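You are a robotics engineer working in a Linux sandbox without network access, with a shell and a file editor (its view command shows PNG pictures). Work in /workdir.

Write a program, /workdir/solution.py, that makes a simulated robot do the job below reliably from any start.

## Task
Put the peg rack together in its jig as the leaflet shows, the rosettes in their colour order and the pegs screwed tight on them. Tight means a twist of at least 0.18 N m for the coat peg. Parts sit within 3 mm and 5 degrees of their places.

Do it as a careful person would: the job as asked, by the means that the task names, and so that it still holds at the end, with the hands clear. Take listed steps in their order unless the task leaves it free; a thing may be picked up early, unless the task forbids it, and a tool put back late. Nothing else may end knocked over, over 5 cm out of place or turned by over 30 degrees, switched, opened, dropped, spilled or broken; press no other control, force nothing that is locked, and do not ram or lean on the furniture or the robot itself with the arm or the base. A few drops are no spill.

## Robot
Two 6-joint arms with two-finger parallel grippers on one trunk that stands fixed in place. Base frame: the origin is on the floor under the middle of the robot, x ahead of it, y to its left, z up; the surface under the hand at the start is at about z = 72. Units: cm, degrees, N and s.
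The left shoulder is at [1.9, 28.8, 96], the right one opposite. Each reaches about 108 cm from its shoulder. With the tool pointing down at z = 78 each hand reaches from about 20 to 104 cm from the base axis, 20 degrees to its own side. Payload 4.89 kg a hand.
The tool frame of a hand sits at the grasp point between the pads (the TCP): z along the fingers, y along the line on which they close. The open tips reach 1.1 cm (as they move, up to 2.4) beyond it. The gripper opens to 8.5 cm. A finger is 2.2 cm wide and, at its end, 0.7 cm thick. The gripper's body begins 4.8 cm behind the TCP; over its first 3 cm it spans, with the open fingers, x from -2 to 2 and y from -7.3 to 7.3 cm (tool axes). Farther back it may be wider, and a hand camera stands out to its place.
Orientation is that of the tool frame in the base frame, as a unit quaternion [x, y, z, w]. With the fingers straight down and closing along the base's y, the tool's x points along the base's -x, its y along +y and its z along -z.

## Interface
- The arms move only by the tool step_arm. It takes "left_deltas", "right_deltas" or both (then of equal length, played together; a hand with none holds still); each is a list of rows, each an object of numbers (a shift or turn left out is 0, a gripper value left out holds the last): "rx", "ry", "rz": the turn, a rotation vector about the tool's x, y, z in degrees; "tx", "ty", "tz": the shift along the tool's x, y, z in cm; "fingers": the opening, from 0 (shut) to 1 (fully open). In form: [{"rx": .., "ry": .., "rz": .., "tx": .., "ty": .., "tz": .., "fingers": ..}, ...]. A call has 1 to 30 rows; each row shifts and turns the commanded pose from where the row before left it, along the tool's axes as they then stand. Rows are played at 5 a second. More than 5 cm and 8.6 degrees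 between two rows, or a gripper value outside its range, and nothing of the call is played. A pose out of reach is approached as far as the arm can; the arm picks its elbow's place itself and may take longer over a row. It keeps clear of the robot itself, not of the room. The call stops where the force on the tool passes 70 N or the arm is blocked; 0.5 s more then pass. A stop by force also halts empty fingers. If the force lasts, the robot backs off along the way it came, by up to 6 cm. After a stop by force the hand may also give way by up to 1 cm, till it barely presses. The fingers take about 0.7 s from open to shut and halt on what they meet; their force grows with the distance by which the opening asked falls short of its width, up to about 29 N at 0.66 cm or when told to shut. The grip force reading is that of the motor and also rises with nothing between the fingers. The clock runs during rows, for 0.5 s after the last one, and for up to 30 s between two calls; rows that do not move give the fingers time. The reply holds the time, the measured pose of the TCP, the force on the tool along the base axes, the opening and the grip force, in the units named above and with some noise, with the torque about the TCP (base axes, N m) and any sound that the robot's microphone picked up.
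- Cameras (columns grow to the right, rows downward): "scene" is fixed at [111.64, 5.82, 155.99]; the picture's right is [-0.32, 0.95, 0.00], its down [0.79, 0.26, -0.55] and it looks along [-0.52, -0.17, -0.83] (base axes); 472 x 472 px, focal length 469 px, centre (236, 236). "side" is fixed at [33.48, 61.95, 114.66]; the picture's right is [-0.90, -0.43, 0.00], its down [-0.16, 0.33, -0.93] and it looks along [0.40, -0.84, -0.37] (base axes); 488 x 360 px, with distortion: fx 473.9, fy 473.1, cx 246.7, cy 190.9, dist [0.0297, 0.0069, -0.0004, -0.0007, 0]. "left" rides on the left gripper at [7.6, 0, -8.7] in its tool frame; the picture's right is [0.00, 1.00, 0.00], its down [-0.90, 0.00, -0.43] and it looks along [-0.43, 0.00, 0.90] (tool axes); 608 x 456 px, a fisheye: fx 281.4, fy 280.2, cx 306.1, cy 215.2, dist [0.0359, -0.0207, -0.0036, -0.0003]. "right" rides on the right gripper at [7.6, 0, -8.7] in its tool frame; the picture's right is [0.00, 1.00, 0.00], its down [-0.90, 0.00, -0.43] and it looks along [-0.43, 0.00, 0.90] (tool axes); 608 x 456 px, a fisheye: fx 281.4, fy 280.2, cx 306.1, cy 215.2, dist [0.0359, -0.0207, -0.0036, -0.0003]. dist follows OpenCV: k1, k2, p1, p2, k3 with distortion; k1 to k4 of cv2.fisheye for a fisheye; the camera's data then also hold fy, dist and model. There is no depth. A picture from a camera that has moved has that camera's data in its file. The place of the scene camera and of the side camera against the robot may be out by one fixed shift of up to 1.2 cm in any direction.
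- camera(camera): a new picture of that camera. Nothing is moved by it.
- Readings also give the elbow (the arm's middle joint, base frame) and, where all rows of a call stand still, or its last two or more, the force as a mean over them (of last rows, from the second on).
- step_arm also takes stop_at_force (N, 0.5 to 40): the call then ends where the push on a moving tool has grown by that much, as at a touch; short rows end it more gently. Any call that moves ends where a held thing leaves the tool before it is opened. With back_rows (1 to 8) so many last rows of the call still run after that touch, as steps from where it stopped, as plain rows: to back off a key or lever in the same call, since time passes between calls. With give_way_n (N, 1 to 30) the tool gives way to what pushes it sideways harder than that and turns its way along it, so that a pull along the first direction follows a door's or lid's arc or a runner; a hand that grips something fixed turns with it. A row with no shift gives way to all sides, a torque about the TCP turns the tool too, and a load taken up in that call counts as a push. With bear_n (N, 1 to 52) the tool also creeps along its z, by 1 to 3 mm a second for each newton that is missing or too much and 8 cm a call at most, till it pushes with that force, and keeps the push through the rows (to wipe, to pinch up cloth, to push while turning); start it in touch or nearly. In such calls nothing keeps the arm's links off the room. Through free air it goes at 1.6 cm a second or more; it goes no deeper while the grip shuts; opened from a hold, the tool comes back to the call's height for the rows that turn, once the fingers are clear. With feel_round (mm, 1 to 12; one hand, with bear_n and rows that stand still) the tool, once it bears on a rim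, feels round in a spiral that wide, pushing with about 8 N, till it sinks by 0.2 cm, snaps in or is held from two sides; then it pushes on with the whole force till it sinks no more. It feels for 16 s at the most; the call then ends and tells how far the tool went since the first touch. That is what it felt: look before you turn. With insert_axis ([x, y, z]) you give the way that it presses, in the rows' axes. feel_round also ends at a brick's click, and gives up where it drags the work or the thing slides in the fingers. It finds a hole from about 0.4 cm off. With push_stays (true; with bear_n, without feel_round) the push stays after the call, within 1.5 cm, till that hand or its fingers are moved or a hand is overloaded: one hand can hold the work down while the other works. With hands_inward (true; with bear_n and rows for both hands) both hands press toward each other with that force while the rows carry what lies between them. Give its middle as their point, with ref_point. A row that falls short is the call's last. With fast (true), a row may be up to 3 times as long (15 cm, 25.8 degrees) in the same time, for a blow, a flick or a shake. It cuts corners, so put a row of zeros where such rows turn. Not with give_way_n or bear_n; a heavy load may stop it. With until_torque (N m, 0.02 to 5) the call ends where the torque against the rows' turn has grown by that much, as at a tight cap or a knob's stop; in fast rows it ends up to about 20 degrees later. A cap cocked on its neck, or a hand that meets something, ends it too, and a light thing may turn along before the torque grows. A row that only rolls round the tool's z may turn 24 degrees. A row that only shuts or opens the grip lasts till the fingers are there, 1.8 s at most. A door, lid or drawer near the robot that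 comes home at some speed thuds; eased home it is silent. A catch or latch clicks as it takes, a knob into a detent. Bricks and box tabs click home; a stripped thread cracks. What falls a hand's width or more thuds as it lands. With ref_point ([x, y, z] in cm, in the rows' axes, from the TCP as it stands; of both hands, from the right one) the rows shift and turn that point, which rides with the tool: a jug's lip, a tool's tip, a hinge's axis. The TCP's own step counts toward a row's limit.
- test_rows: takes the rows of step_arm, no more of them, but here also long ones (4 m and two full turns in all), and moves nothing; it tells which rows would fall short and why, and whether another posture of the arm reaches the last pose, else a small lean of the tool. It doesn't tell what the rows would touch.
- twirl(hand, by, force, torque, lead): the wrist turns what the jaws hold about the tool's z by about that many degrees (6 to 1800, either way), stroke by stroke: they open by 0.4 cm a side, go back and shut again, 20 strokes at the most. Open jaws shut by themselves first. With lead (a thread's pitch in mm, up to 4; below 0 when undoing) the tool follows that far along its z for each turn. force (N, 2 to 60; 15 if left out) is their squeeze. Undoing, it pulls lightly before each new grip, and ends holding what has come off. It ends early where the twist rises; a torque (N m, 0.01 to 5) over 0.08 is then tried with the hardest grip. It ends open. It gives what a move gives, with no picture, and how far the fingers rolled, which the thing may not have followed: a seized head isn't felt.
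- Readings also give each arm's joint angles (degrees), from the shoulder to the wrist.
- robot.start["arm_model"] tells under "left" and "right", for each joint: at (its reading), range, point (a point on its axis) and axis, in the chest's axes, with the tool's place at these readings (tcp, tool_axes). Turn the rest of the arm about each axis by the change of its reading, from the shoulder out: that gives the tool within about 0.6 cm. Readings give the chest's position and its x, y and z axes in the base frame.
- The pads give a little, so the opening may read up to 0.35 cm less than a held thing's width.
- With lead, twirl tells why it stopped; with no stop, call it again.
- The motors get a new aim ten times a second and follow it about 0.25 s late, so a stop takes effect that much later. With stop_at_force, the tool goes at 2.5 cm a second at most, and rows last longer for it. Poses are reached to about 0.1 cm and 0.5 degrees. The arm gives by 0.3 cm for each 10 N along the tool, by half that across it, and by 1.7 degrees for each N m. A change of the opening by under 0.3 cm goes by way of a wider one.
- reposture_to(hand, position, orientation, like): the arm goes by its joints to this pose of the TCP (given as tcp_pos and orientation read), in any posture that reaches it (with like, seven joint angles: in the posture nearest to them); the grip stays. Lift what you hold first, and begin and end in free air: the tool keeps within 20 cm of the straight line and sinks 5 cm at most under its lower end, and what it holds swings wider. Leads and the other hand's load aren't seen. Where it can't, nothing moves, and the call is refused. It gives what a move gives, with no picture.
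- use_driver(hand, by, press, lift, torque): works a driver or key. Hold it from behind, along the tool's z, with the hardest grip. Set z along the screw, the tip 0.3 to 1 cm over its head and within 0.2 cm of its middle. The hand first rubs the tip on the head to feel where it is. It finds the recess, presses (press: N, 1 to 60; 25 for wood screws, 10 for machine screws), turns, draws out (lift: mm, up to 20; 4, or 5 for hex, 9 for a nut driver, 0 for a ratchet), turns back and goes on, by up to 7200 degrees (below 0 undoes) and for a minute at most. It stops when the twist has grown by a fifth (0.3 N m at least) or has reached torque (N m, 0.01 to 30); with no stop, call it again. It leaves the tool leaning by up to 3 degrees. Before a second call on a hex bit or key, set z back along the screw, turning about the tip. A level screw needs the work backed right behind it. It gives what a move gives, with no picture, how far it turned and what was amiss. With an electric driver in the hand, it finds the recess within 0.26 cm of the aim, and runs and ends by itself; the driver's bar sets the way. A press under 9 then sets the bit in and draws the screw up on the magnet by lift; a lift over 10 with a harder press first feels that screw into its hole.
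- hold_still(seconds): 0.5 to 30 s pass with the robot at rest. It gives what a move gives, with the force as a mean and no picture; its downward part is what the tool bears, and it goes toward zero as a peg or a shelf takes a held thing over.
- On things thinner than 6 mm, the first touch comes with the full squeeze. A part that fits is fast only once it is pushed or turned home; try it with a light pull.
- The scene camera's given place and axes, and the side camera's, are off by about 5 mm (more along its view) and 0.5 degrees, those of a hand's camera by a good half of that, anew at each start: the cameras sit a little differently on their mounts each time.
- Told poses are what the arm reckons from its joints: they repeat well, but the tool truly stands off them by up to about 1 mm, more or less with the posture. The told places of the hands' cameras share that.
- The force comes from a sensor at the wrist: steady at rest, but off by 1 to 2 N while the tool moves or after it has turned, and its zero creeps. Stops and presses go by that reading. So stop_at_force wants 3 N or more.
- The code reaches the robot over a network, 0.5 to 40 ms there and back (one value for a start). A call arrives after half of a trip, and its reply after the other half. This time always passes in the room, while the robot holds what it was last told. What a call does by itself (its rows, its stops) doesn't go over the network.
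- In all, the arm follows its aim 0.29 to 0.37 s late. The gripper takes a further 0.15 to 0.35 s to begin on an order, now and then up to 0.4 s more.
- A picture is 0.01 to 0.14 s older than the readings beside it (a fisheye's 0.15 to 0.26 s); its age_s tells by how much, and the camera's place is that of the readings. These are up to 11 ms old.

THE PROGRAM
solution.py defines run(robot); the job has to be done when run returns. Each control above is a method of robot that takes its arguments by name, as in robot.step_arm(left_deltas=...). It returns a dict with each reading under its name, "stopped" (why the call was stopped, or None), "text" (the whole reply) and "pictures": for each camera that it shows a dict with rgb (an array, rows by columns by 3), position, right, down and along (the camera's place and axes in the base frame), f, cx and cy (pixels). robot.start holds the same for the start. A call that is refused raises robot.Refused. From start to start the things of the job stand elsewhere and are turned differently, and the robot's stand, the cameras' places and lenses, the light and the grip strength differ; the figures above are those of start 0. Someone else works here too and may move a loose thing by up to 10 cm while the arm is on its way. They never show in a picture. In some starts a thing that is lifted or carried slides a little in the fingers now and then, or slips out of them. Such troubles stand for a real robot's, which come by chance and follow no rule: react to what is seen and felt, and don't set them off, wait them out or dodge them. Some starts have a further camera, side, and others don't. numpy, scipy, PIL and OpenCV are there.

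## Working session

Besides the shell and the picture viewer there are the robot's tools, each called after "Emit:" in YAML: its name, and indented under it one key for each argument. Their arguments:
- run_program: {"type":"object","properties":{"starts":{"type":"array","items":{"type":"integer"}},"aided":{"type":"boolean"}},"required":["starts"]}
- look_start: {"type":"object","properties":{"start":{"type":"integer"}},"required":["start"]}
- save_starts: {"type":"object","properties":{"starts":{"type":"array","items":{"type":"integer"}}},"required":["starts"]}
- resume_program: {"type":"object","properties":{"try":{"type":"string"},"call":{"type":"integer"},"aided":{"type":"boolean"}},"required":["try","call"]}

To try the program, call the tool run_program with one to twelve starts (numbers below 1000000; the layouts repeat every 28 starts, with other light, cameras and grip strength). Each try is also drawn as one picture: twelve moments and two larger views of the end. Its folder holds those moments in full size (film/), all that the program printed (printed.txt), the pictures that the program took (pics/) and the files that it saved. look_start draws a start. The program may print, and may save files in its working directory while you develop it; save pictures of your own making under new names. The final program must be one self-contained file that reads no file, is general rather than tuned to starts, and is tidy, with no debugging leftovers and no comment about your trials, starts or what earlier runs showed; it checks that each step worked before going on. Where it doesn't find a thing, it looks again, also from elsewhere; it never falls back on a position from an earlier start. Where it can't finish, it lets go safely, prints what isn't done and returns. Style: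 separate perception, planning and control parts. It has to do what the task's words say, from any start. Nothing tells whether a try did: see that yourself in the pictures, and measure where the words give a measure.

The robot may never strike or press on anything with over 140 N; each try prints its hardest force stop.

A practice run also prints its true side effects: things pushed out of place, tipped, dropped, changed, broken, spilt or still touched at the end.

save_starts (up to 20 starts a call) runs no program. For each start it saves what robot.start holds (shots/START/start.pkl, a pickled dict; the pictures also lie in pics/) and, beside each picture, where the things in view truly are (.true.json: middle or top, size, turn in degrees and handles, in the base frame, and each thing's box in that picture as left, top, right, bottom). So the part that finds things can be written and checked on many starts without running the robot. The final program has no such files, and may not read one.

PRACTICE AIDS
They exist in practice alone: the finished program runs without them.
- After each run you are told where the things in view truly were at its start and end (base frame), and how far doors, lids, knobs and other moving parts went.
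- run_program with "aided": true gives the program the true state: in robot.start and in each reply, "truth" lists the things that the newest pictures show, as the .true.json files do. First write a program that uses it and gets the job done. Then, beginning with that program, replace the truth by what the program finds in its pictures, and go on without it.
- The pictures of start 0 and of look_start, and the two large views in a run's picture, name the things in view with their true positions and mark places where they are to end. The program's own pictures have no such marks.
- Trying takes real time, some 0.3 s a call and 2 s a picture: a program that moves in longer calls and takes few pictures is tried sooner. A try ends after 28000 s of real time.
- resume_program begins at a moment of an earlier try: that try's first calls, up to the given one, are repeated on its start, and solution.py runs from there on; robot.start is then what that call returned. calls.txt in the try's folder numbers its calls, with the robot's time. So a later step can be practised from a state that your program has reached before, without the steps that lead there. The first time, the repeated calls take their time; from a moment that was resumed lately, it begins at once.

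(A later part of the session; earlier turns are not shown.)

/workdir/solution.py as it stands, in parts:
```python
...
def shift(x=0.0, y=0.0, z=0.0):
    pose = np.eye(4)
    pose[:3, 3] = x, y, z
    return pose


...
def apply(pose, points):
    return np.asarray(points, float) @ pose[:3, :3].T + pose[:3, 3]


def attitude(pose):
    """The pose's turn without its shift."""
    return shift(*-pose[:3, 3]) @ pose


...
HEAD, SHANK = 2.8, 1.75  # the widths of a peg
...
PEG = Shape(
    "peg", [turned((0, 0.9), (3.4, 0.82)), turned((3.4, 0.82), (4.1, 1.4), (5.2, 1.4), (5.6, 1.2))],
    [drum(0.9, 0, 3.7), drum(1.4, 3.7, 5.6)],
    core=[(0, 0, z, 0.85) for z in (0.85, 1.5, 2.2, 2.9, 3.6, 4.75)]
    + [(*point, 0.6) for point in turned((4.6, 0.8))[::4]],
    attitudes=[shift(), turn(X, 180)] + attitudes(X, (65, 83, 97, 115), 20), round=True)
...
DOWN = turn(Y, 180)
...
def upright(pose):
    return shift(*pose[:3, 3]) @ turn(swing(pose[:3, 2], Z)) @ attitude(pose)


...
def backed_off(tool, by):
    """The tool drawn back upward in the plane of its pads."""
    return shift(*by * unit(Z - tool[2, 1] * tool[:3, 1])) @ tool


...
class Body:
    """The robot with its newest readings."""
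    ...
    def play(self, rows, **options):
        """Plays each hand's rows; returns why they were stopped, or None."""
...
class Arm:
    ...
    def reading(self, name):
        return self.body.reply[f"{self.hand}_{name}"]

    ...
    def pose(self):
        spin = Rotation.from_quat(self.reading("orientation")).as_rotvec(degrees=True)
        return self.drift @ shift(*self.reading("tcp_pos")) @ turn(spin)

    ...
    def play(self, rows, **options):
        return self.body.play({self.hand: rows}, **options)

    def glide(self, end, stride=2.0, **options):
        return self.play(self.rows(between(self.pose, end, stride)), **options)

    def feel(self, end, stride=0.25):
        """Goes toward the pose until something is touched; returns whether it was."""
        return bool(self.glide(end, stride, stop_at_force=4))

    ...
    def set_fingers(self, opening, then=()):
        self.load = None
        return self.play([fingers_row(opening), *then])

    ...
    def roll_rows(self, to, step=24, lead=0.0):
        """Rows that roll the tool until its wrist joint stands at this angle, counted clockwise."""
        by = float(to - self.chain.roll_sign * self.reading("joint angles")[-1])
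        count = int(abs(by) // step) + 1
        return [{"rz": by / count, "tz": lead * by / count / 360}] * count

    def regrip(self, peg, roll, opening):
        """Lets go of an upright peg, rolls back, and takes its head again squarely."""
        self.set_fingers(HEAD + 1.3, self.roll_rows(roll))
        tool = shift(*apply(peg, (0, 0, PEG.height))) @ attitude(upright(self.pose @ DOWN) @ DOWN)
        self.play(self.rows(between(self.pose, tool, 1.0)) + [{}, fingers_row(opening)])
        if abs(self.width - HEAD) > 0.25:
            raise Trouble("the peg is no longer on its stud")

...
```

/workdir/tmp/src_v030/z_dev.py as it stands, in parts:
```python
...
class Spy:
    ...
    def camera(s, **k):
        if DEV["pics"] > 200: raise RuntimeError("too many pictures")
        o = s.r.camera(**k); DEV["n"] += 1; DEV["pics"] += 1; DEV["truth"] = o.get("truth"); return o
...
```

```bash
cd /workdir && sed -n 88,335p src/d_plan.py; cat src/z_dev.py; cat build.sh
```

```text
            least = solid.gap(points[near]).min(initial=least)
    return least


def cheapest(options, surcharge, limit=np.inf):
    """The best of the (cost, option) pairs; the surcharge is only worked out where it matters."""
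    best = (limit, None)
    for cost, option in sorted(options, key=lambda pair: pair[0]):
        if cost >= best[0]:
            break
        best = min(best, (cost + surcharge(option), option), key=lambda pair: pair[0])
    return best


def grip_at(point, spin, lean, depth):
    """The tool's pose with this point between the pads, `depth` beyond the TCP."""
    return shift(*point) @ turn(Z, spin) @ turn(Y, lean) @ DOWN @ shift(z=-depth)


def edge_grips():
    """Ways to hold a bracket by its edges, across its whole width or across its tab."""
    found = []
    ways = itertools.product((0, 180), (0, 180), range(0, 136, 15), (0.15, 0.35, 0.8))
    for face, roll, lean, reach in ways:
        out, up = HALF_FINGER * np.cos(np.radians(lean)), HALF_FINGER * np.sin(np.radians(lean))
        spots = [(4.8, (0, abs(out) - reach, TAB - 0.25 + up)),
                 (2.6, (0, abs(out) - reach, TAB - 0.25 - up - max(out, 0)))]
        for width, spot in spots[:1 + (lean >= 30)]:
            grip = grip_at(spot, 90, lean, tip_reach(width))
            found.append((3 - reach, width, turn(Z, face) @ grip @ turn(Z, roll)))
    return found


def end_grips():
    """Ways to hold a lying bracket by its tab and its top."""
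    return [(3.5 - reach, BRACKET.height,
             shift(1.2, 0, BRACKET.height / 2) @ turn(Z, side) @ turn(X, 90)
             @ grip_at((0, 0, 0), roll, 0, tip_reach(BRACKET.height) - reach))
            for side, roll, reach in itertools.product(range(0, 360, 15), (0, 180), (0.1, 0.35))]


def skew_grips(pose):
    """Ways to pick a fallen peg out of a narrow place, slantwise by its head or by its two ends."""
    found = []
    ways = itertools.product(range(0, 360, 10), (0, 12, -12, 24, -24), (0.2, 0.6))
    for spin, lean, reach in ways:
        along = abs(grip_at((0, 0, 0), spin, lean, 0)[:3, 1] @ pose[:3, 2])
        if along < 0.72:
            cost, width, height = 4 + 2 * along, HEAD + 0.1, 4.75
        elif along > 0.88:
            diagonal = PEG.height * along + 2 * np.sqrt(max(1 - along ** 2, 0))
            cost, width, height = 12 - 8 * along, diagonal, PEG.height / 2
        else:
            continue
        tool = grip_at(apply(pose, height * Z), spin, lean, tip_reach(width) - reach)
        found += [(cost - reach + abs(aside), width, inverse(pose) @ tool @ shift(aside))
                  for aside in (0, 0.4, -0.4)]
    return found


def grips(shape, pose):
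    """Ways to hold a part at this pose: cost, width, and the tool's pose on the part."""
    if shape is BRACKET:
        by_faces = [(cost + abs(lean) / 30, 2 * PLY, grip_at((x, 0, z), spin, lean, 1.2))
                    for cost, x, z in ((0, 0.8, 5.2), (2, -1.1, 3.6), (2, 1.2, 3.0))
                    for spin in (0, 180) for lean in range(-90, 136, 15)]
        return by_faces + edge_grips() + end_grips() * (tilt_of(pose) > 45)
    if shape is SHELF:
        return [(abs(y) / 3, 2 * PLY, grip_at((0, y, 6.6), spin, lean, 1.0))
                for y in (0, 2.6, -2.6, 4, -4, 6, -6) for spin in (90, -90)
                for lean in range(-48, 49, 12)]
    if shape is ROSETTE:
        width, height, depths = 3.6, 0.4, (1.55, 2.05, 2.5)
    else:
        width, height, depths = HEAD, 4.65, (1.0, 1.3, 1.55, 1.8)
    if tilt_of(pose) < 8:
        depths = depths[:1] if shape is PEG else depths
        ways = itertools.product(range(0, 360, 15), (0, 20, -20, 35, -35), depths)
        return [(depth - depths[0] + abs(lean) / 30, width, grip_at(height * Z, spin, lean, depth))
                for spin, lean, depth in ways]
    top = np.degrees(np.arctan2(pose[2, 1], pose[2, 0]))  # the side of the part that faces up
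    ways = [(askew != 0, top + askew + roll, lean)
            for askew, roll, lean in itertools.product((0, 25, -25), (0, 180), range(-80, 81, 10))]
    found = [(1.5 * askew + depth - depths[0], width, grip_at(height * Z, spin, lean, depth))
             for (askew, spin, lean), depth in itertools.product(ways, depths)]
    if shape is PEG:
        found += [(2.5 + askew, SHANK, grip_at((0, 0, 1.9), spin, lean, 1.7))
                  for askew, spin, lean in ways if abs(lean) >= 70]
    return found


@dataclass
class Transfer:
    """One hand takes a part and brings it to a goal."""
    hand: str
    part: Part
    grip: np.ndarray  # the tool's pose in the part's frame
    width: float
    goal: np.ndarray
    final: bool  # whether the goal is the part's place, or a spot to take it up from anew


SET_DOWN_SPOTS = ([(1.5, y * side, 0) for y in (3, 9.5, 14.5) for side in (1, -1)]
                  + [(-8.5, y, PLATE_Z) for y in (0, 5, -5, 10, -10)]
                  + [(x, y, PLATE_Z) for x in (-8, 4) for y in (23.5, -24, -30)])
LAY_DOWN_SPOTS = ((-11.5, -18), (-11.5, 18), (-11.5, -22.5), (-11.5, 22))
LYING = {PEG: [(1.24, 83)], BRACKET: [(PLY, 90), (PLY, -90)]}  # the middle's height, and the tilt


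class Planner:
    """Chooses hands, grips and ways by what is known of the bench. It moves nothing."""

    def __init__(self, chains, bench):
        self.chains, self.bench = chains, bench
        self.known = {}  # the risks worked out for the plan in hand
        self.failed = []  # poses of the tool at which a grip has failed

    def gaps(self, tool, opening, part):
        """How near the fingers come to the jig, and the hand's least gap apart from that."""
        fingers, rest = (apply(tool, points) for points in hand_skin(round(opening, 1)))
        jig = moved(JIG, self.bench.rack)
        things = moved(PINS, self.bench.rack) + self.bench.things(but=[part])
        gap = min(clearance(fingers, things), clearance(rest, things + jig) - 0.2)
        return clearance(fingers, jig), gap

    def possible(self, hand, tool, opening, part):
        """Whether the tool can take this pose at all, with nothing to spare."""
        return (min(self.gaps(tool, opening, part)) > -0.15
                and self.chains[hand].solve(tool) is not None)

    def risk(self, hand, tool, opening, part=None):
        """The cost of a pose of the tool by reach and by nearness to things; infinite if barred."""
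        over_jig, gap = self.gaps(tool, opening, part)
        if gap < 0.1 or over_jig < -0.1:
            return np.inf
        chain = self.chains[hand]
        angles = chain.solve(tool)
        strain = max(chain.strain(angles), chain.strain(chain.solve(shift(z=HOVER) @ tool)))
        if strain == np.inf or clearance(chain.forward(angles)[1][3:], self.bench.solids(), 9) < 9:
            return np.inf
        body = apply(inverse(self.bench.rack) @ tool, hand_skin(round(opening, 1))[1])
        off_jig = body[np.abs(body[:, 1]) > PLATE[3] + 8, 2]  # where unknown things may stand
        return (strain + 2 * max(0.0, 1.5 - gap) ** 2 + 5 * (over_jig < 0.04)
                + 0.5 * max(0.0, TABLE_Z + 7 - off_jig.min(initial=np.inf)))

    def grip_risk(self, hand, tool, width, part):
        """The risk of having the fingers open round a part of this width."""
        key = (hand, part, round(width, 1), (np.round(tool, 2) + 0.0).tobytes())
            self.known[key] = self.risk(hand, tool, width + FINGER_ROOM, part)

    def effort(self, hand, tools):
        """The cost of leaning the tool, of turning it, and of reaching over to the other side."""
        rack, lean = self.bench.rack, np.degrees(np.arccos(np.clip(-tools[..., 2, 2], -1, 1)))
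        return ((lean / 40) ** 2 + (1 + tools[..., :3, 0] @ rack[:3, 0]) / 3
                - SIDES[hand] * (tools[..., 1, 3] - rack[1, 3]) / 100)

    def options(self, shape, pose, goals, final):
        """Yields per hand and grip the poses in which a part may end up, with their least costs."""
        spins = [turn(Z, spin) for spin in (range(0, 360, 30) if shape.round else (0,))]
        onward = np.repeat([cost + distance(pose, goal) / 30 for cost, goal in goals], len(spins))
        poses = np.array([goal @ spin for _, goal in goals for spin in spins])
        ways = grips(shape, pose)
        if shape is PEG and tilt_of(poses[0]) > 45:
            ways += skew_grips(pose)
        for (cost, width, grip), hand in itertools.product(ways, SIDES):
            taking = pose @ grip
            from_above, along_axis = taking[2, 2] < -0.34, grip[2, 2] < -0.9998
            if from_above and (along_axis or not (final and shape.round)):
                cost += 2 * sum(np.abs(taking - tool).max() < 0.3 for tool in self.failed)
                ends = poses @ turn(Z, shape.round * np.degrees(np.arctan2(grip[0, 1], grip[1, 1])))
                costs = cost + self.effort(hand, taking) + self.effort(hand, ends @ grip) + onward
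                if shape is ROSETTE:  # rather kept as it was turned
                    costs += np.linalg.norm(ends[:, :3, 0] - pose[:3, 0], axis=1)
                yield costs, ends, hand, width, grip

    def best_transfer(self, part, pose, goals, final):
        """The cheapest transfer of a part from this pose to one of the (cost, goal) pairs."""
        best, leaving = (np.inf, None), shift(z=part.shape.drop)
        options = self.options(part.shape, pose, goals, final) if goals else ()
        for costs, ends, hand, width, grip in sorted(options, key=lambda option: option[0].min()):
            if costs.min() >= best[0]:
                break
            cost, end = cheapest(
                zip(costs + self.grip_risk(hand, pose @ grip, width, part), ends),
                lambda end: self.grip_risk(hand, leaving @ end @ grip, width, part), best[0])
            if end is not None:
                best = (cost, Transfer(hand, part, grip, width, end, final))
        return best

    def transfer(self, parts, place):
        """A transfer that brings one of the parts toward a place, or None.

        Where no grip serves for the whole way, the part is first stood on a free spot; one that
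        lies too awkwardly even for that is first laid down elsewhere.
        """
        self.known = {}
        goals = {part: [(0, place)] for part in parts}
        choices = [self.best_transfer(part, part.pose, goals[part], True) for part in parts]
        for lying, acceptable in ((False, 5), (True, 14)):
            if min(cost for cost, _ in choices) <= acceptable:
                break
            for part in parts:
                onward = [(3 + self.best_transfer(part, spot, goals[part], not lying)[0], spot)
                          for spot in self.free_spots(part, lying)]
                goals[part] = [(cost, spot) for cost, spot in onward if cost < np.inf]
                choices.append(self.best_transfer(part, part.pose, goals[part], False))
        self.cost = min(cost for cost, _ in choices)  # DEV
        return min(choices, key=lambda choice: choice[0])[1]

    def next_transfer(self, parts, place):
        """The transfer to make now, or None. Parts on the back are in the way, so they go first."""
        back = box(*BACK, TABLE_Z, 10).moved(self.bench.rack)
        strays = [part for part in parts if back.gap(part.middle) < 2]
        groups = (strays, [part for part in parts if part not in strays])
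        return next(filter(None, (self.transfer(group, place) for group in groups if group)), None)

    def free_spots(self, part, lying=False):
        """Poses in which a part can be stood, or laid down, for the time being."""
        rack, shape = self.bench.rack, part.shape
        if lying:
            spots = [shift(x, y, PLATE_Z + height) @ turn(Z, yaw) @ turn(X, tilt)
                     @ shift(z=-shape.height / 2)
                     for x, y in LAY_DOWN_SPOTS for yaw in range(0, 360, 90)
                     for height, tilt in LYING.get(shape, ())]
        elif shape is SHELF:
            return [rack @ shift(SHELF_GROOVE_X, 0, PLATE_Z)]
        elif shape is BRACKET:
            spots = [shift(BRACKET_GROOVE_X, y, PLATE_Z) @ turn(Z, yaw)
                     for y in (0, 9, -9) for yaw in (90, -90)]
        else:
            spots = [shift(*spot) for spot in SET_DOWN_SPOTS]
        things = moved(PINS, rack) + self.bench.things(but=[part])
        return [rack @ s for s in spots if clearance(apply(rack @ s, shape.skin), things) > 1.0]

    def refuge(self, hand, part, grip, width):
        """The tool's pose for standing a held part on a free spot nearby, or None."""
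        def surcharge(tool):
            leaving = (hand, shift(z=part.shape.drop) @ tool, width + FINGER_ROOM, part)
            return min(self.risk(*leaving), 6) if self.possible(*leaving) else np.inf

        spins = range(0, 360, 45) if part.shape.round else (0,)
        tools = [spot @ turn(Z, spin) @ grip for spot in self.free_spots(part) for spin in spins]
        now = part.pose @ grip
        return cheapest([(distance(now, tool) / 30 + angle_of(inverse(now) @ tool) / 90, tool)
                         for tool in tools], surcharge)[1]



# ---- development hooks ----
import pickle, time, traceback
np.set_printoptions(precision=2, suppress=True, linewidth=250)
DEV = dict(clock=0, n=0, pics=0, truth=None, log=[], t0=time.process_time(), out=[])
def six(T): return np.r_[T[:3, 3], turn_vector(T)]
def _near(part):
    T = [t for t in (DEV["truth"] or []) if part.shape.name in t["name"] and (part.shape is not SHELF or "rack" in t["name"]) and (part.shape is not ROSETTE or part.colour in t["name"])]
    return min(T, key=lambda t: np.linalg.norm(t["centre"] - part.middle), default=None)
def note(*a, quiet=False, view=None, job=None):
    if quiet: return
    txt = " ".join(str(round(float(x), 2)) if isinstance(x, (float, np.floating)) else str(x) for x in a).replace("array", "")
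    if a[0] in ("held", "relook", "placed") and a[1].pose is not None:
        t = _near(a[1])
        back = [t for t in DEV["truth"] or [] if t["name"] == "rack back"]
        off = (back[0]["centre"] - DEV["log"][-1]["rack"][:3, 3]) if back else 0
        if t: txt += f" | true-believed {t['centre'] - a[1].middle - off} tilt {t['tilt']}"
    DEV["out"].append(f"[{DEV['n']} p{DEV['pics']} {DEV['clock']:.0f}s] " + txt)
    if job is not None:
        DEV["log"].append(dict(tag=a[0], n=DEV["n"], pic=DEV["pics"], truth=DEV["truth"], rack=job.bench.rack,
            parts=[(p.shape.name, p.colour, p.pose, p.fitted) for p in job.bench.parts],
            arms={h: (m.pose, m.width, m.mount, m.drift, m.grip if m.load else None) for h, m in job.arms.items()},
            view=view and dict(lens={k: v for k, v in view.lens.items() if k != "rgb"}, png=cv2.imencode(".png", view.lens["rgb"])[1], pose=view.pose, wood=view.wood, blockers=[(s.pose, s.half, s.rounding) for s in view.blockers])))
class Spy:
    def __init__(s, r): s.r = r; s.start = r.start; s.Refused = r.Refused
    def step_arm(s, **k):
        o = s.r.step_arm(**k); DEV["n"] += 1; DEV["clock"] = o["clock"]
        extra = [l for l in o["text"].split("\n") if l and not l.startswith(("left", "right", "chest", "clock")) and "as much as was asked" not in l]
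        if extra: note("reply", " | ".join(l[:150].split("; the commanded")[0] for l in extra))
        return o
    def camera(s, **k):
        if DEV["pics"] > 200: raise RuntimeError("too many pictures")
        o = s.r.camera(**k); DEV["n"] += 1; DEV["pics"] += 1; DEV["truth"] = o.get("truth"); return o
_run = run
def run(robot):
    try: _run(Spy(robot))
    except Exception: traceback.print_exc(limit=-2, file=__import__("sys").stdout)
    print("MB", __import__("resource").getrusage(0).ru_maxrss // 1024, "cpu", round(time.process_time() - DEV["t0"]), "clock", DEV["clock"], "pics", DEV["pics"])
    open("notes.txt", "w").write("\n".join(DEV["out"]) + "\n")
    pickle.dump(DEV["log"], open("log.pkl", "wb"))
#!/bin/bash
# build.sh dev|final
cd /workdir
if [ "$1" = final ]; then cat src/[a-y]_*.py | grep -v -e '^ *note(' -e '# DEV$' > solution.py; else cat src/[a-z]_*.py > solution.py; fi
python3 -c "import solution" && wc -l solution.py
```

```bash
cd /workdir && python - <<'E'
L=[l.split() for l in open('runs/031_start1030/calls.txt')]
run=[];
for l in L:
    if l[3]=='step_arm': run.append(l)
    else:
        if len(run)>12: print(run[0][0],run[-1][0],' '.join(f"{float(b[1])-float(a[1]):.1f}" for a,b in zip(run,run[1:])))
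        run=[]
E
grep -h "regrip" runs/0*/notes.txt | awk '{print $NF}' | sort -n | awk '{a[NR]=$1} END{print a[1],a[int(NR*.01)],a[int(NR*.05)],a[int(NR*.5)],a[NR]}'
for d in runs/0*/; do f=$d/notes.txt; [ -f $f ] && grep -q tighten $f && echo "$(grep -B1 tighten $f | grep regrip | awk '{s+=$NF;n++} END{if(n)printf "%.1f", s/n}') $(grep 'tighten 0.[1-9]' $f | awk '{printf "%s ", $NF}') $(basename $d)"; done | sort -n | head -20; grep -h "screwed on" runs/*/printed.txt | sort | uniq -c; ls *.py tmp/*.py
```

```text
106 141 2.0 3.3 1.6 3.6 4.1 1.6 3.5 4.3 1.6 3.5 4.3 1.6 3.5 4.3 1.6 4.2 1.4 1.8 3.8 1.7 1.7 3.8 1.5 1.9 4.4 1.5 2.1 3.8 1.7 1.8 4.0 2.6 1.7 2.0 2.5
154 216 1.9 3.5 1.8 3.5 4.0 1.9 3.5 4.0 1.7 3.6 4.0 1.7 3.5 4.0 1.7 4.3 1.5 2.3 4.0 1.7 2.1 4.3 1.4 1.7 3.9 1.4 1.7 3.9 1.4 1.9 3.9 1.4 1.7 3.9 3.8 1.9 3.5 4.0 2.0 3.5 1.4 1.8 4.0 1.7 1.9 3.8 1.7 2.1 4.6 1.5 1.9 3.4 1.5 1.9 3.8 1.5 1.9 1.1 2.7 1.7 2.0 2.5
229 264 1.9 2.9 2.0 3.5 4.0 1.9 3.4 4.1 1.7 3.5 4.0 1.9 3.6 4.1 2.0 3.5 1.4 1.8 4.9 1.5 1.8 3.5 1.9 1.9 3.4 1.7 1.9 3.0 1.5 2.2 1.1 2.5 1.7 2.1 2.4
277 315 1.9 2.9 1.9 3.5 4.0 1.7 3.5 4.0 1.7 3.5 4.0 1.7 3.5 4.0 1.9 3.5 1.4 1.7 3.7 1.5 1.6 3.9 1.5 1.8 3.8 1.5 1.7 4.6 1.5 1.7 3.4 1.9 1.7 3.2 2.8 1.7 2.0 2.5
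19.0 19.3 19.6 25.8 45.2
 -0.42 -0.44 -0.42 -0.37  012_start37
 -0.37 -0.19 -0.2 -0.2  012_start41
 -0.24 -0.25 -0.44 -0.45  012_start35
 -0.1 -0.13 -0.19 -0.13  012_start29
 0.28 0.28 0.28  024_start426
 0.28 0.28 0.28 0.28  018_start100
 0.28 0.28 0.28 0.28  018_start202
 0.28 0.28 0.28 0.28  018_start204
 0.28 0.28 0.28 0.28  018_start211
 0.28 0.28 0.28 0.28  020_start282
 0.28 0.28 0.28 0.28  021_start1002
 0.28 0.28 0.28 0.28  021_start1003
 0.28 0.28 0.28 0.28  021_start1004
 0.28 0.28 0.28 0.28  021_start1005
 0.28 0.28 0.28 0.28  021_start1007
 0.28 0.28 0.28 0.28  023_start411
 0.28 0.28 0.28 0.28  023_start413
 0.28 0.28 0.28 0.28  023_start414
 0.28 0.28 0.28 0.28  023_start417
 0.28 0.28 0.28 0.28  024_start422
      1 A peg is screwed on with 0.01 N m.
      2 A peg is screwed on with 0.03 N m.
      2 A peg is screwed on with 0.04 N m.
      1 A peg is screwed on with 0.09 N m.
      1 A peg is screwed on with 0.14 N m.
      1 A peg is screwed on with 0.15 N m.
      1 A peg is screwed on with 0.16 N m.
      1 A peg is screwed on with 0.17 N m.
     13 A peg is screwed on with 0.18 N m.
      2 A peg is screwed on with 0.19 N m.
     11 A peg is screwed on with 0.20 N m.
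      5 A peg is screwed on with 0.21 N m.
     25 A peg is screwed on with 0.22 N m.
      5 A peg is screwed on with 0.23 N m.
     33 A peg is screwed on with 0.24 N m.
      4 A peg is screwed on with 0.25 N m.
     55 A peg is screwed on with 0.26 N m.
    179 A peg is screwed on with 0.28 N m.
     22 A peg is screwed on with 0.30 N m.
      4 A peg is screwed on with 0.32 N m.
      2 A peg is screwed on with 0.33 N m.
      1 A peg is screwed on with 0.36 N m.
      1 A peg is screwed on with 0.37 N m.
      1 A peg is screwed on with 0.40 N m.
      2 A peg is screwed on with 0.44 N m.
      2 A peg is screwed on with 0.47 N m.
base.py
cam.py
dev.py
drop.py
ed.py
fp.py
jolt.py
lt.py
ov.py
ovr.py
rp.py
solution.py
st.py
t_b.py
t_b2.py
t_b3.py
t_b4.py
t_b5.py
t_b6.py
t_b7.py
t_cal.py
t_cal2.py
t_col.py
t_f.py
t_flat.py
t_g.py
t_held.py
t_l.py
t_lf.py
t_mc.py
t_mc2.py
t_o.py
t_o2.py
t_p.py
t_sep.py
t_shelf.py
t_sl.py
t_sv.py
t_tw.py
t_tw2.py
t_tw3.py
t_v.py
t_x.py
tmp/e.py
tmp/e1.py
tmp/q.py
tmp/solution_v026.py
tmp/solution_v028.py
tmp/solution_v030.py
tmp/v1.py
tmp/v2.py
tmp/v3.py
tmp/v4.py
tmp/v5.py
tmp/v6.py
tools.py
tt.py
```

```bash
cd /workdir && cat t_tw3.py; ls -la t_tw*.py; for f in $(grep -l "0.18 N m" runs/*/printed.txt); do d=$(dirname $f); echo $d $(grep -c "0.18 N m" $f) $(grep -h "regrip" $d/notes.txt 2>/dev/null| awk '{print $NF}' | sort -n | tail -1); done; for d in runs/01[3-7]*; do echo "== $d"; head -c 900 $d/printed.txt; done | head -120
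```

```text
exec(open('dev.py').read())
def note(*a,**k):
    if a[0] in('swapped',) or (a[0]=='find'): print('  ',*a)
for run,n0,n1 in (('023_start410',374,380),('023_start410',431,445)):
    E=[e for e in logof(run) if e['view'] and n0<=e['n']<=n1]; V=[entry(e)[1] for e in E]; b=entry(E[-1])[0]
    M=[p for p in b.parts if p.pose is None]; print(run,len(V),len(M))
    find_parts(M,V,b,drum(17,-5,10,-5,15).moved(b.rack)); p=M[0]
    if p.pose is not None:
        V=sorted(V,key=lambda v:distance(v.pose,p.pose))[:6]
        q,s=refit(p,p.pose,V,b); q,s=right_way_round(p,q,s,V,b); print(apply(inverse(b.rack),BRACKET.middle(q)),tilt_of(q),s)
        for d in (0,-1.4):
            q,s=settle(p,shift(z=d)@p.pose@LEGS_SWAPPED,V,b); print(d,apply(inverse(b.rack),BRACKET.middle(q)),tilt_of(q),s)
-rw-r--r-- 1 agent agent 966 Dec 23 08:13 t_tw.py
-rw-r--r-- 1 agent agent 798 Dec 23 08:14 t_tw2.py
-rw-r--r-- 1 agent agent 788 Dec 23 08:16 t_tw3.py
runs/010_start12 1
runs/015_start110 2 20.5
runs/015_start117 1 28.4
runs/018_start110 3 20.2
runs/020_start294 4 21.4
runs/031_start1030 2
== runs/013_start31
after run-down [-0.38, -1.58, 0.24] [-11.4, 2.6, 4.8] (-25.0, 0, [0.04, -0.01, -2.73])
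open [-0.46, -1.59, 0.26] [-10.6, 3.0, 4.8]
100 [-0.45, -1.66, 0.27] [-11.0, 2.9, 4.7]
40 [-0.32, -1.16, 0.2] [-7.8, 2.1, 3.5]
-20 [-0.18, -0.65, 0.12] [-4.4, 1.2, 1.7]
-80 [-0.01, -0.18, 0.05] [-1.3, 0.2, 0.6]
-20 [-0.2, -0.67, 0.11] [-4.5, 1.3, 2.1]
40 [-0.33, -1.22, 0.19] [-8.2, 2.1, 2.9]
100 [-0.45, -1.65, 0.28] [-11.0, 2.9, 4.7]
j100 0.22 0.32 0.28 2.77 [ 0.4 -0.2  0. ] (-55.0, 0, [0.05, -0.01, -2.76])
j0 0.08 0.21 0.18 2.77 [0.  0.  0.2] (-85.0, 0, [0.06, -0.01, -2.74])
j45 0.15 0.28 0.25 2.77 [0.4 0.1 0.4] (-115.0, 0, [0.05, -0.02, -2.75])
higher 0.08 0.45 0.19 2.77 [ 0.6  0.3 -0.1] (-144.0, 0, [0.06, -0.02, -3.46])
lower 0.06 0.48 0.18 2.77 [ 0.4 -0.3 -0.2] (-155.0, 0, [-0.03, -0.03, -2.15])
fast 0.01 0.72 0.29 2.77 [-3.5 -3.5  0.5] (-156.0, 0, [0.0, 0.02, -2.77])
long -0.17 0.67 0.29 2.77 [-3.== runs/014_start29
2.76 (-97.0, 1, [-0.03, -0.03, -2.86])
2.76 [82.58, -16.85, 82.08] (-99.0, 0, [-0.08, -0.05, -3.38])
2.76 [75.76, -6.36, 83.7] (-99.0, 0, [-0.06, -0.04, -3.4])
2.76 [75.77, -6.37, 83.69] (-99.0, 0, [-0.07, -0.03, -3.39])
2.76 [75.77, -6.37, 83.69] (-99.0, 0, [-0.07, -0.03, -3.39])
2.76 [75.77, -6.37, 83.69] (-99.0, 0, [-0.07, -0.03, -3.39])
== runs/015_start100
== runs/015_start101
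A peg is screwed on with 0.30 N m.
A peg is screwed on with 0.37 N m.
A peg is screwed on with 0.33 N m.
A peg is screwed on with 0.36 N m.
The rack is assembled.
cpu 76 clock 702.0 pics 67
== runs/015_start102
A peg is screwed on with 0.47 N m.
A peg is screwed on with 0.40 N m.
A peg is screwed on with 0.44 N m.
A peg is screwed on with 0.32 N m.
The rack is assembled.
cpu 73 clock 694.5 pics 67
== runs/015_start103
A peg is screwed on with 0.21 N m.
A peg is screwed on with 0.24 N m.
A peg is screwed on with 0.22 N m.
A peg is screwed on with 0.22 N m.
The rack is assembled.
cpu 86 clock 752.4 pics 77
== runs/015_start104
Trouble: the blue rosette has slid too far in the fingers.
Trouble: the green rosette has slid too far in the fingers.
A peg is screwed on with 0.24 N m.
Trouble: the peg slipped out of the fingers.
A peg is screwed on with 0.32 N m.
A peg is screwed on with 0.30 N m.
A peg is screwed on with 0.32 N m.
The rack is assembled.
cpu 148 clock 886.9 pics 93
== runs/015_start105
A peg is screwed on with 0.26 N m.
A peg is screwed on with 0.25 N m.
A peg is screwed on with 0.24 N m.
A peg is screwed on with 0.26 N m.
The rack is assembled.
cpu 93 clock 757.8 pics 83
== runs/015_start110
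A peg is screwed on with 0.18 N m.
A peg is screwed on with 0.15 N m.
A peg is screwed on with 0.18 N m.
A peg is screwed on with 0.09 N m.
Not done: peg, peg.
cpu 82 clock 1022.2 pics 71
== runs/015_start111
A peg is screwed on with 0.24 N m.
A peg is screwed on with 0.21 N m.
A peg is screwed on with 0.23 N m.
A peg is screwed on with 0.21 N m.
The rack is assembled.
cpu 86 clock 761.7 pics 71
== runs/015_start113
== runs/015_start117
A peg is screwed on with 0.20 N m.
A peg is screwed on with 0.23 N m.
A peg is screwed on with 0.19 N m.
A peg is screwed on with 0.18 N m.
The rack is assembled.
cpu 82 clock 932.9 pics 73
== runs/015_start59
A peg is screwed on with 0.44 N m.
A peg is screwed on with 0.32 N m.
A peg is screwed on with 0.47 N m.
A peg is screwed on with 0.33 N m.
The rack is assembled.
cpu 96 clock 728.2 pics 75
== runs/015_start69
A peg is screwed on with 0.25 N m.
A peg is screwed on with 0.30 N m.
A peg is screwed on with 0.23 N m.
A peg is screwed on with 0.22 N m.
The rack is assembled.
cpu 158 clock 982.2 pics 97
== runs/016_start102
{'name': 'coat peg', 'centre': [65.7, 25.5, 78.3], 'size': [2.8, 2.8, 5.6], 'yaw': -11.0, 'tilt': 0, 'foot_top_z': [75.5, 81.1]}
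over -176.0
s rolled -4.0 False m0 -0.10 m1 -0.07 open -0.09 twist 0.02 38.4 2.75 over -172.0 []
s rolled -4.0 False m0 -0.10 m1 -0.09 open -0.13 twist 0.04 38.4 2.75 over -168.0 []
s rolled -4.0 False m0 -0.12 m1 -0.09 open -0.11 twist 0.02 38.4 2.75 over -164.0 []
s rolled -3.9 False m0 -0.11 m1 -0.08 open -0.10 twist 0.02 38.9 2.75 over -160.0 []
s rolled -4.0 False m0 -0.10 m1 -0.08 open -0.12 twist 0.04 38.2 2.75 over -156.0 []
s rolled -4.0 False m0 -0.12 m1 -0.08 open -0.10 twist 0.02 38.9 2.75 over -152.0 []
s rolled -4.1 False m0 -0.10 m1 -0.06 open -0.09 twist 0.03 38.3 2.75 over -147.0 []
s rolled -3.9 False m0 -0.10 m1 -0.08 open -0.09 twist 0.01 39.3 2.75 over -144.0 []
s rolled -3.9 False m0 -0.10 m1 -0.08 open -0.11 twist 0.03 39.2 2.75 over -140== runs/017_start110
{'name': 'coat peg', 'centre': [60.7, 10.5, 78.3], 'size': [2.8, 2.8, 5.6], 'yaw': -72.0, 'tilt': 0, 'foot_top_z': [75.5, 81.1]}
over -40.0
a rolled 20.0 False m0 -0.16 m1 -0.09 open -0.12 twist 0.03 19.9 2.76 over -20.0 []
0.08 rolled 11.1 True m0 -0.13 m1 0.01 open 0.05 twist -0.04 19.8 2.76 over -9.0 []
0.12 rolled 11.3 True m0 0.03 m1 -0.07 open 0.02 twist -0.09 19.4 2.76 over 3.0 []
0.15 rolled 7.6 True m0 0.02 m1 -0.07 open 0.01 twist -0.08 20.1 2.76 over 10.0 []
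0.18 rolled 2.0 True m0 0.00 m1 -0.03 open 0.02 twist -0.05 19.5 2.76 over 12.0 []
0.2 rolled 7.1 True m0 0.01 m1 -0.17 open 0.00 twist -0.17 20.1 2.76 over 15.0 []
0.22 rolled 4.0 True m0 -0.01 m1 -0.11 open 0.01 twist -0.12 19.7 2.76 over 16.0 []
0.24 rolled 19.5 True m0 0.02 m1 -0.10 open 0.03 twist -0.13 20.3 2.76 over 18.0 []
```

```bash
cd /workdir && ls -d runs/01[6-9]* runs/020*; for d in runs/016* runs/017* runs/019*; do echo "== $d"; cut -c1-130 $d/printed.txt | tail -28; done; tail -12 runs/013_start31/printed.txt
```

```text
runs/016_start102
runs/017_start110
runs/018_start100
runs/018_start110
runs/018_start113
runs/018_start202
runs/018_start204
runs/018_start206
runs/018_start207
runs/018_start210
runs/018_start211
runs/019_start280
runs/019_start282
runs/019_start284
runs/019_start286
runs/019_start294
runs/019_start297
runs/019_start299
runs/019_start302
runs/020_start280
runs/020_start282
runs/020_start284
runs/020_start286
runs/020_start294
runs/020_start297
== runs/016_start102
{'name': 'coat peg', 'centre': [65.7, 25.5, 78.3], 'size': [2.8, 2.8, 5.6], 'yaw': -11.0, 'tilt': 0, 'foot_top_z': [75.5, 81.1]}
over -176.0
s rolled -4.0 False m0 -0.10 m1 -0.07 open -0.09 twist 0.02 38.4 2.75 over -172.0 []
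s rolled -4.0 False m0 -0.10 m1 -0.09 open -0.13 twist 0.04 38.4 2.75 over -168.0 []
s rolled -4.0 False m0 -0.12 m1 -0.09 open -0.11 twist 0.02 38.4 2.75 over -164.0 []
s rolled -3.9 False m0 -0.11 m1 -0.08 open -0.10 twist 0.02 38.9 2.75 over -160.0 []
s rolled -4.0 False m0 -0.10 m1 -0.08 open -0.12 twist 0.04 38.2 2.75 over -156.0 []
s rolled -4.0 False m0 -0.12 m1 -0.08 open -0.10 twist 0.02 38.9 2.75 over -152.0 []
s rolled -4.1 False m0 -0.10 m1 -0.06 open -0.09 twist 0.03 38.3 2.75 over -147.0 []
s rolled -3.9 False m0 -0.10 m1 -0.08 open -0.09 twist 0.01 39.3 2.75 over -144.0 []
s rolled -3.9 False m0 -0.10 m1 -0.08 open -0.11 twist 0.03 39.2 2.75 over -140.0 []
s rolled -4.0 False m0 -0.11 m1 -0.09 open -0.11 twist 0.02 38.2 2.75 over -136.0 []
s rolled -4.2 False m0 -0.12 m1 -0.10 open -0.12 twist 0.02 38.3 2.75 over -131.0 []
s rolled -4.0 False m0 -0.12 m1 -0.07 open -0.10 twist 0.03 38.6 2.75 over -127.0 []
s rolled -4.0 False m0 -0.10 m1 -0.08 open -0.11 twist 0.03 38.8 2.75 over -124.0 []
s rolled -4.3 False m0 -0.12 m1 -0.07 open -0.09 twist 0.02 39.1 2.75 over -119.0 []
s rolled -4.0 False m0 -0.11 m1 -0.07 open -0.11 twist 0.04 38.6 2.75 over -115.0 []
s rolled -3.8 False m0 -0.12 m1 -0.06 open -0.08 twist 0.02 39.0 2.75 over -111.0 []
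s rolled -3.9 False m0 -0.07 m1 -0.06 open -0.09 twist 0.03 39.1 2.75 over -107.0 []
l rolled -24.3 False m0 -0.08 m1 -0.04 open -0.08 twist 0.04 39.0 2.75 over -83.0 []
l rolled -23.9 False m0 -0.07 m1 -0.04 open -0.07 twist 0.03 39.0 2.75 over -59.0 []
l rolled -24.0 False m0 -0.05 m1 0.00 open -0.03 twist 0.03 39.3 2.75 over -35.0 []
f rolled -40.0 False m0 -0.03 m1 0.19 open 0.00 twist 0.19 39.3 2.75 over 5.0 []
f rolled -39.9 False m0 0.01 m1 0.50 open 0.05 twist 0.45 38.8 2.75 over 28.0 []
b rolled 3.2 False m0 0.04 m1 -0.35 open 0.03 twist -0.38 38.7 2.75 over 25.0 []
b rolled 4.9 False m0 0.00 m1 -0.30 open 0.03 twist -0.33 39.2 2.75 over 21.0 []
b rolled 3.5 False m0 -0.01 m1 -0.21 open 0.02 twist -0.23 39.1 2.73 over 17.0 []
== runs/017_start110
{'name': 'coat peg', 'centre': [60.7, 10.5, 78.3], 'size': [2.8, 2.8, 5.6], 'yaw': -72.0, 'tilt': 0, 'foot_top_z': [75.5, 81.1]}
over -40.0
a rolled 20.0 False m0 -0.16 m1 -0.09 open -0.12 twist 0.03 19.9 2.76 over -20.0 []
0.08 rolled 11.1 True m0 -0.13 m1 0.01 open 0.05 twist -0.04 19.8 2.76 over -9.0 []
0.12 rolled 11.3 True m0 0.03 m1 -0.07 open 0.02 twist -0.09 19.4 2.76 over 3.0 []
0.15 rolled 7.6 True m0 0.02 m1 -0.07 open 0.01 twist -0.08 20.1 2.76 over 10.0 []
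0.18 rolled 2.0 True m0 0.00 m1 -0.03 open 0.02 twist -0.05 19.5 2.76 over 12.0 []
0.2 rolled 7.1 True m0 0.01 m1 -0.17 open 0.00 twist -0.17 20.1 2.76 over 15.0 []
0.22 rolled 4.0 True m0 -0.01 m1 -0.11 open 0.01 twist -0.12 19.7 2.76 over 16.0 []
0.24 rolled 19.5 True m0 0.02 m1 -0.10 open 0.03 twist -0.13 20.3 2.76 over 18.0 []
3 rolled 30.2 False m0 -0.12 m1 0.06 open -0.09 twist 0.15 19.7 2.76 over 19.0 []
8 rolled 80.0 False m0 -0.14 m1 0.17 open -0.01 twist 0.18 19.5 2.76 over 20.0 []
24 rolled 144.4 False m0 -0.12 m1 0.32 open 0.12 twist 0.20 19.4 2.76 over 21.0 []
hi rolled 60.1 False m0 -0.18 m1 0.10 open -0.04 twist 0.14 20.2 2.76 over 21.0 []
hi2 rolled 60.0 False m0 -0.18 m1 0.10 open -0.04 twist 0.14 19.4 2.67 over 22.0 []
lo rolled 59.8 False m0 -0.13 m1 0.16 open -0.03 twist 0.19 19.6 2.76 over 22.0 []
lo2 rolled 59.9 False m0 -0.15 m1 0.11 open -0.05 twist 0.16 19.9 2.73 over 23.0 []
lo3 rolled 60.0 False m0 -0.14 m1 0.16 open -0.04 twist 0.20 19.7 2.73 over 23.0 []
x rolled 17.4 False m0 -0.12 m1 0.11 open -0.12 twist 0.23 19.1 2.76 over 24.0 []
0.18 the twist at the wrist rose to the torque asked for 24.0 ['clock: 445.6', 'fingers rolled: 0.0', 'strokes: 2', 'stopped: the 
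0.22 None 25.0 ['clock: 455.6', 'fingers rolled: 90.0', 'strokes: 2']
0.3 None 26.0 ['clock: 465.4', 'fingers rolled: 90.0', 'strokes: 2']
== runs/019_start280
Traceback (most recent call last):
  File "solution.py", line 1753, in run
    try: _run(Spy(robot))
         ~~~~^^^^^^^^^^^^
  File "solution.py", line 1713, in run
    stage()
    ~~~~~^^
  File "solution.py", line 1675, in assemble
    leaflet = self.take_stock()
  File "solution.py", line 1671, in take_stock
    self.find_missing(views, NEAR_THE_JIG.moved(self.bench.rack))
    ~~~~~~~~~~~~~~~~~^^^^^^^^^^^^^^^^^^^^^^^^^^^^^^^^^^^^^^^^^^^^
  File "solution.py", line 1465, in find_missing
    find_shelf(parts[0], views, self.bench)
    ~~~~~~~~~~^^^^^^^^^^^^^^^^^^^^^^^^^^^^^
  File "solution.py", line 748, in find_shelf
    if shelf.last_seen is not None or max(support or 0 for _, support in fits) < CLEARLY_SEEN:
                                      ^^^^^^^^^^^^^^^^^^^^^^^^^^^^^^^^^^^^^^^^^^^^^^^^^^^^^^^
TypeError: '<' not supported between instances of 'float' and 'dict'
MB 252 cpu 17 clock 38.6 pics 10
== runs/019_start282
Traceback (most recent call last):
  File "solution.py", line 1753, in run
    try: _run(Spy(robot))
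         ~~~~^^^^^^^^^^^^
  File "solution.py", line 1713, in run
    stage()
    ~~~~~^^
  File "solution.py", line 1675, in assemble
    leaflet = self.take_stock()
  File "solution.py", line 1671, in take_stock
    self.find_missing(views, NEAR_THE_JIG.moved(self.bench.rack))
    ~~~~~~~~~~~~~~~~~^^^^^^^^^^^^^^^^^^^^^^^^^^^^^^^^^^^^^^^^^^^^
  File "solution.py", line 1465, in find_missing
    find_shelf(parts[0], views, self.bench)
    ~~~~~~~~~~^^^^^^^^^^^^^^^^^^^^^^^^^^^^^
  File "solution.py", line 748, in find_shelf
    if shelf.last_seen is not None or max(support or 0 for _, support in fits) < CLEARLY_SEEN:
                                      ^^^^^^^^^^^^^^^^^^^^^^^^^^^^^^^^^^^^^^^^^^^^^^^^^^^^^^^
TypeError: '<' not supported between instances of 'float' and 'dict'
MB 251 cpu 20 clock 41.6 pics 10
== runs/019_start284
Traceback (most recent call last):
  File "solution.py", line 1753, in run
    try: _run(Spy(robot))
         ~~~~^^^^^^^^^^^^
  File "solution.py", line 1713, in run
    stage()
    ~~~~~^^
  File "solution.py", line 1675, in assemble
    leaflet = self.take_stock()
  File "solution.py", line 1671, in take_stock
    self.find_missing(views, NEAR_THE_JIG.moved(self.bench.rack))
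    ~~~~~~~~~~~~~~~~~^^^^^^^^^^^^^^^^^^^^^^^^^^^^^^^^^^^^^^^^^^^^
  File "solution.py", line 1465, in find_missing
    find_shelf(parts[0], views, self.bench)
    ~~~~~~~~~~^^^^^^^^^^^^^^^^^^^^^^^^^^^^^
  File "solution.py", line 748, in find_shelf
    if shelf.last_seen is not None or max(support or 0 for _, support in fits) < CLEARLY_SEEN:
                                      ^^^^^^^^^^^^^^^^^^^^^^^^^^^^^^^^^^^^^^^^^^^^^^^^^^^^^^^
TypeError: '<' not supported between instances of 'float' and 'dict'
MB 251 cpu 19 clock 40.2 pics 10
== runs/019_start286
Traceback (most recent call last):
  File "solution.py", line 1753, in run
    try: _run(Spy(robot))
         ~~~~^^^^^^^^^^^^
  File "solution.py", line 1713, in run
    stage()
    ~~~~~^^
  File "solution.py", line 1675, in assemble
    leaflet = self.take_stock()
  File "solution.py", line 1671, in take_stock
    self.find_missing(views, NEAR_THE_JIG.moved(self.bench.rack))
    ~~~~~~~~~~~~~~~~~^^^^^^^^^^^^^^^^^^^^^^^^^^^^^^^^^^^^^^^^^^^^
  File "solution.py", line 1465, in find_missing
    find_shelf(parts[0], views, self.bench)
    ~~~~~~~~~~^^^^^^^^^^^^^^^^^^^^^^^^^^^^^
  File "solution.py", line 748, in find_shelf
    if shelf.last_seen is not None or max(support or 0 for _, support in fits) < CLEARLY_SEEN:
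                                      ^^^^^^^^^^^^^^^^^^^^^^^^^^^^^^^^^^^^^^^^^^^^^^^^^^^^^^^
TypeError: '<' not supported between instances of 'float' and 'dict'
MB 251 cpu 18 clock 40.9 pics 10
== runs/019_start294
Traceback (most recent call last):
  File "solution.py", line 1753, in run
    try: _run(Spy(robot))
         ~~~~^^^^^^^^^^^^
  File "solution.py", line 1713, in run
    stage()
    ~~~~~^^
  File "solution.py", line 1675, in assemble
    leaflet = self.take_stock()
  File "solution.py", line 1671, in take_stock
    self.find_missing(views, NEAR_THE_JIG.moved(self.bench.rack))
    ~~~~~~~~~~~~~~~~~^^^^^^^^^^^^^^^^^^^^^^^^^^^^^^^^^^^^^^^^^^^^
  File "solution.py", line 1465, in find_missing
    find_shelf(parts[0], views, self.bench)
    ~~~~~~~~~~^^^^^^^^^^^^^^^^^^^^^^^^^^^^^
  File "solution.py", line 748, in find_shelf
    if shelf.last_seen is not None or max(support or 0 for _, support in fits) < CLEARLY_SEEN:
                                      ^^^^^^^^^^^^^^^^^^^^^^^^^^^^^^^^^^^^^^^^^^^^^^^^^^^^^^^
TypeError: '<' not supported between instances of 'float' and 'dict'
MB 251 cpu 20 clock 40.7 pics 10
== runs/019_start297
Traceback (most recent call last):
  File "solution.py", line 1753, in run
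    try: _run(Spy(robot))
         ~~~~^^^^^^^^^^^^
  File "solution.py", line 1713, in run
    stage()
    ~~~~~^^
  File "solution.py", line 1675, in assemble
    leaflet = self.take_stock()
  File "solution.py", line 1671, in take_stock
    self.find_missing(views, NEAR_THE_JIG.moved(self.bench.rack))
    ~~~~~~~~~~~~~~~~~^^^^^^^^^^^^^^^^^^^^^^^^^^^^^^^^^^^^^^^^^^^^
  File "solution.py", line 1465, in find_missing
    find_shelf(parts[0], views, self.bench)
    ~~~~~~~~~~^^^^^^^^^^^^^^^^^^^^^^^^^^^^^
  File "solution.py", line 748, in find_shelf
    if shelf.last_seen is not None or max(support or 0 for _, support in fits) < CLEARLY_SEEN:
                                      ^^^^^^^^^^^^^^^^^^^^^^^^^^^^^^^^^^^^^^^^^^^^^^^^^^^^^^^
TypeError: '<' not supported between instances of 'float' and 'dict'
MB 253 cpu 21 clock 42.5 pics 10
== runs/019_start299
Traceback (most recent call last):
  File "solution.py", line 1753, in run
    try: _run(Spy(robot))
         ~~~~^^^^^^^^^^^^
  File "solution.py", line 1713, in run
    stage()
    ~~~~~^^
  File "solution.py", line 1675, in assemble
    leaflet = self.take_stock()
  File "solution.py", line 1671, in take_stock
    self.find_missing(views, NEAR_THE_JIG.moved(self.bench.rack))
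    ~~~~~~~~~~~~~~~~~^^^^^^^^^^^^^^^^^^^^^^^^^^^^^^^^^^^^^^^^^^^^
  File "solution.py", line 1465, in find_missing
    find_shelf(parts[0], views, self.bench)
    ~~~~~~~~~~^^^^^^^^^^^^^^^^^^^^^^^^^^^^^
  File "solution.py", line 748, in find_shelf
    if shelf.last_seen is not None or max(support or 0 for _, support in fits) < CLEARLY_SEEN:
                                      ^^^^^^^^^^^^^^^^^^^^^^^^^^^^^^^^^^^^^^^^^^^^^^^^^^^^^^^
TypeError: '<' not supported between instances of 'float' and 'dict'
MB 252 cpu 18 clock 39.3 pics 10
== runs/019_start302
Traceback (most recent call last):
  File "solution.py", line 1753, in run
    try: _run(Spy(robot))
         ~~~~^^^^^^^^^^^^
  File "solution.py", line 1713, in run
    stage()
    ~~~~~^^
  File "solution.py", line 1675, in assemble
    leaflet = self.take_stock()
  File "solution.py", line 1671, in take_stock
    self.find_missing(views, NEAR_THE_JIG.moved(self.bench.rack))
    ~~~~~~~~~~~~~~~~~^^^^^^^^^^^^^^^^^^^^^^^^^^^^^^^^^^^^^^^^^^^^
  File "solution.py", line 1465, in find_missing
    find_shelf(parts[0], views, self.bench)
    ~~~~~~~~~~^^^^^^^^^^^^^^^^^^^^^^^^^^^^^
  File "solution.py", line 748, in find_shelf
    if shelf.last_seen is not None or max(support or 0 for _, support in fits) < CLEARLY_SEEN:
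                                      ^^^^^^^^^^^^^^^^^^^^^^^^^^^^^^^^^^^^^^^^^^^^^^^^^^^^^^^
TypeError: '<' not supported between instances of 'float' and 'dict'
MB 252 cpu 19 clock 40.5 pics 10
40 [-0.33, -1.22, 0.19] [-8.2, 2.1, 2.9]
100 [-0.45, -1.65, 0.28] [-11.0, 2.9, 4.7]
j100 0.22 0.32 0.28 2.77 [ 0.4 -0.2  0. ] (-55.0, 0, [0.05, -0.01, -2.76])
j0 0.08 0.21 0.18 2.77 [0.  0.  0.2] (-85.0, 0, [0.06, -0.01, -2.74])
j45 0.15 0.28 0.25 2.77 [0.4 0.1 0.4] (-115.0, 0, [0.05, -0.02, -2.75])
higher 0.08 0.45 0.19 2.77 [ 0.6  0.3 -0.1] (-144.0, 0, [0.06, -0.02, -3.46])
lower 0.06 0.48 0.18 2.77 [ 0.4 -0.3 -0.2] (-155.0, 0, [-0.03, -0.03, -2.15])
fast 0.01 0.72 0.29 2.77 [-3.5 -3.5  0.5] (-156.0, 0, [0.0, 0.02, -2.77])
long -0.17 0.67 0.29 2.77 [-3.2 -1.5 -0.2] (-157.0, 0, [-0.06, 0.0, -2.73])
give -0.01 0.37 0.08 2.77 [ 0.1 -1.   0.4] (-155.0, 0, [0.0, 0.0, -2.77])
0.22 the twist at the wrist rose to the torque asked for (-150.0, 0, [0.01, -0.01, -2.77])
0.3 the twist at the wrist rose to the torque asked for (-150.0, 0, [0.01, -0.01, -2.77])
```

```bash
cd /workdir && sed -n 136,143p runs/031_start1030/calls.txt && cat > tmp/tw_hook.py <<'E'


def note(*a, **k): pass
def run(robot):
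    body = Body(robot)
    arm = min(body.arms.values(), key=lambda a: abs(a.width - HEAD))
    other = [h for h in body.arms if h != arm.hand][0]
    seated = shift(*arm.pose[:3, 3]) @ shift(z=-PEG.height)
    def mz():
        v = []
        for _ in range(3):
            arm.play([{}] * 2); v.append(arm.reading("moment")[2])
        return np.mean(v)
    def yaw():
        o = robot.camera(camera=arm.hand)
        T = [t for t in o["truth"] if "coat" in t["name"]]
        t = min(T, key=lambda t: np.linalg.norm(np.array(t["centre"][:2]) - seated[:2, 3]))
        b = [t["centre"] for t in o["truth"] if "back" in t["name"]]
        return t["yaw"], t["centre"], b
    def rep(tag):
        f, w, g = arm.reading("contact_force"), arm.width, arm.reading("gripper_force")
        m1 = mz(); arm.set_fingers(HEAD + 1.3); m0 = mz()
        print(tag, "twist %.3f" % (m1 - m0), f, w, g, yaw())
    rep("after stroke")
    for i in range(2):
        arm.regrip(seated, 0, 0.0); arm.play(arm.roll_rows(160)); rep("again")
    for opening, force in ((1.5, 20), (1.5, 30), (1.5, 40)):
        top = shift(*apply(seated, (0, 0, PEG.height + 2.35 + 0.4))) @ attitude(upright(arm.pose @ DOWN) @ DOWN)
        arm.glide(top); arm.set_fingers(opening, arm.roll_rows(100))
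        top = shift(*apply(seated, (0, 0, PEG.height + 2.35 + 0.4))) @ attitude(upright(arm.pose @ DOWN) @ DOWN)
        arm.glide(top)
        t = arm.feel(shift(z=-1.0) @ top, 0.15)
        z = arm.pose[2, 3] - seated[2, 3] - PEG.height
        s = arm.play([{}] * 8 + arm.roll_rows(130, step=2), bear_n=force, push_stays=True)
        f, w = arm.reading("contact_force"), arm.width
        m1 = arm.reading("moment")[2]
        arm.glide(backed_off(arm.pose, 1.5)); m0 = mz()
        print("press", force, t, "%.2f" % z, s, f, w, "twist %.3f" % (m1 - m0), yaw())
E
./build.sh final && cat tmp/tw_hook.py >> solution.py
```

```text
136 277.1 s step_arm
137 281.1 s step_arm
138 283.7 s step_arm
139 285.4 s step_arm
140 287.4 s step_arm
141 289.9 s step_arm
142 289.9 s camera
143 291.7 s step_arm
1958 solution.py
```

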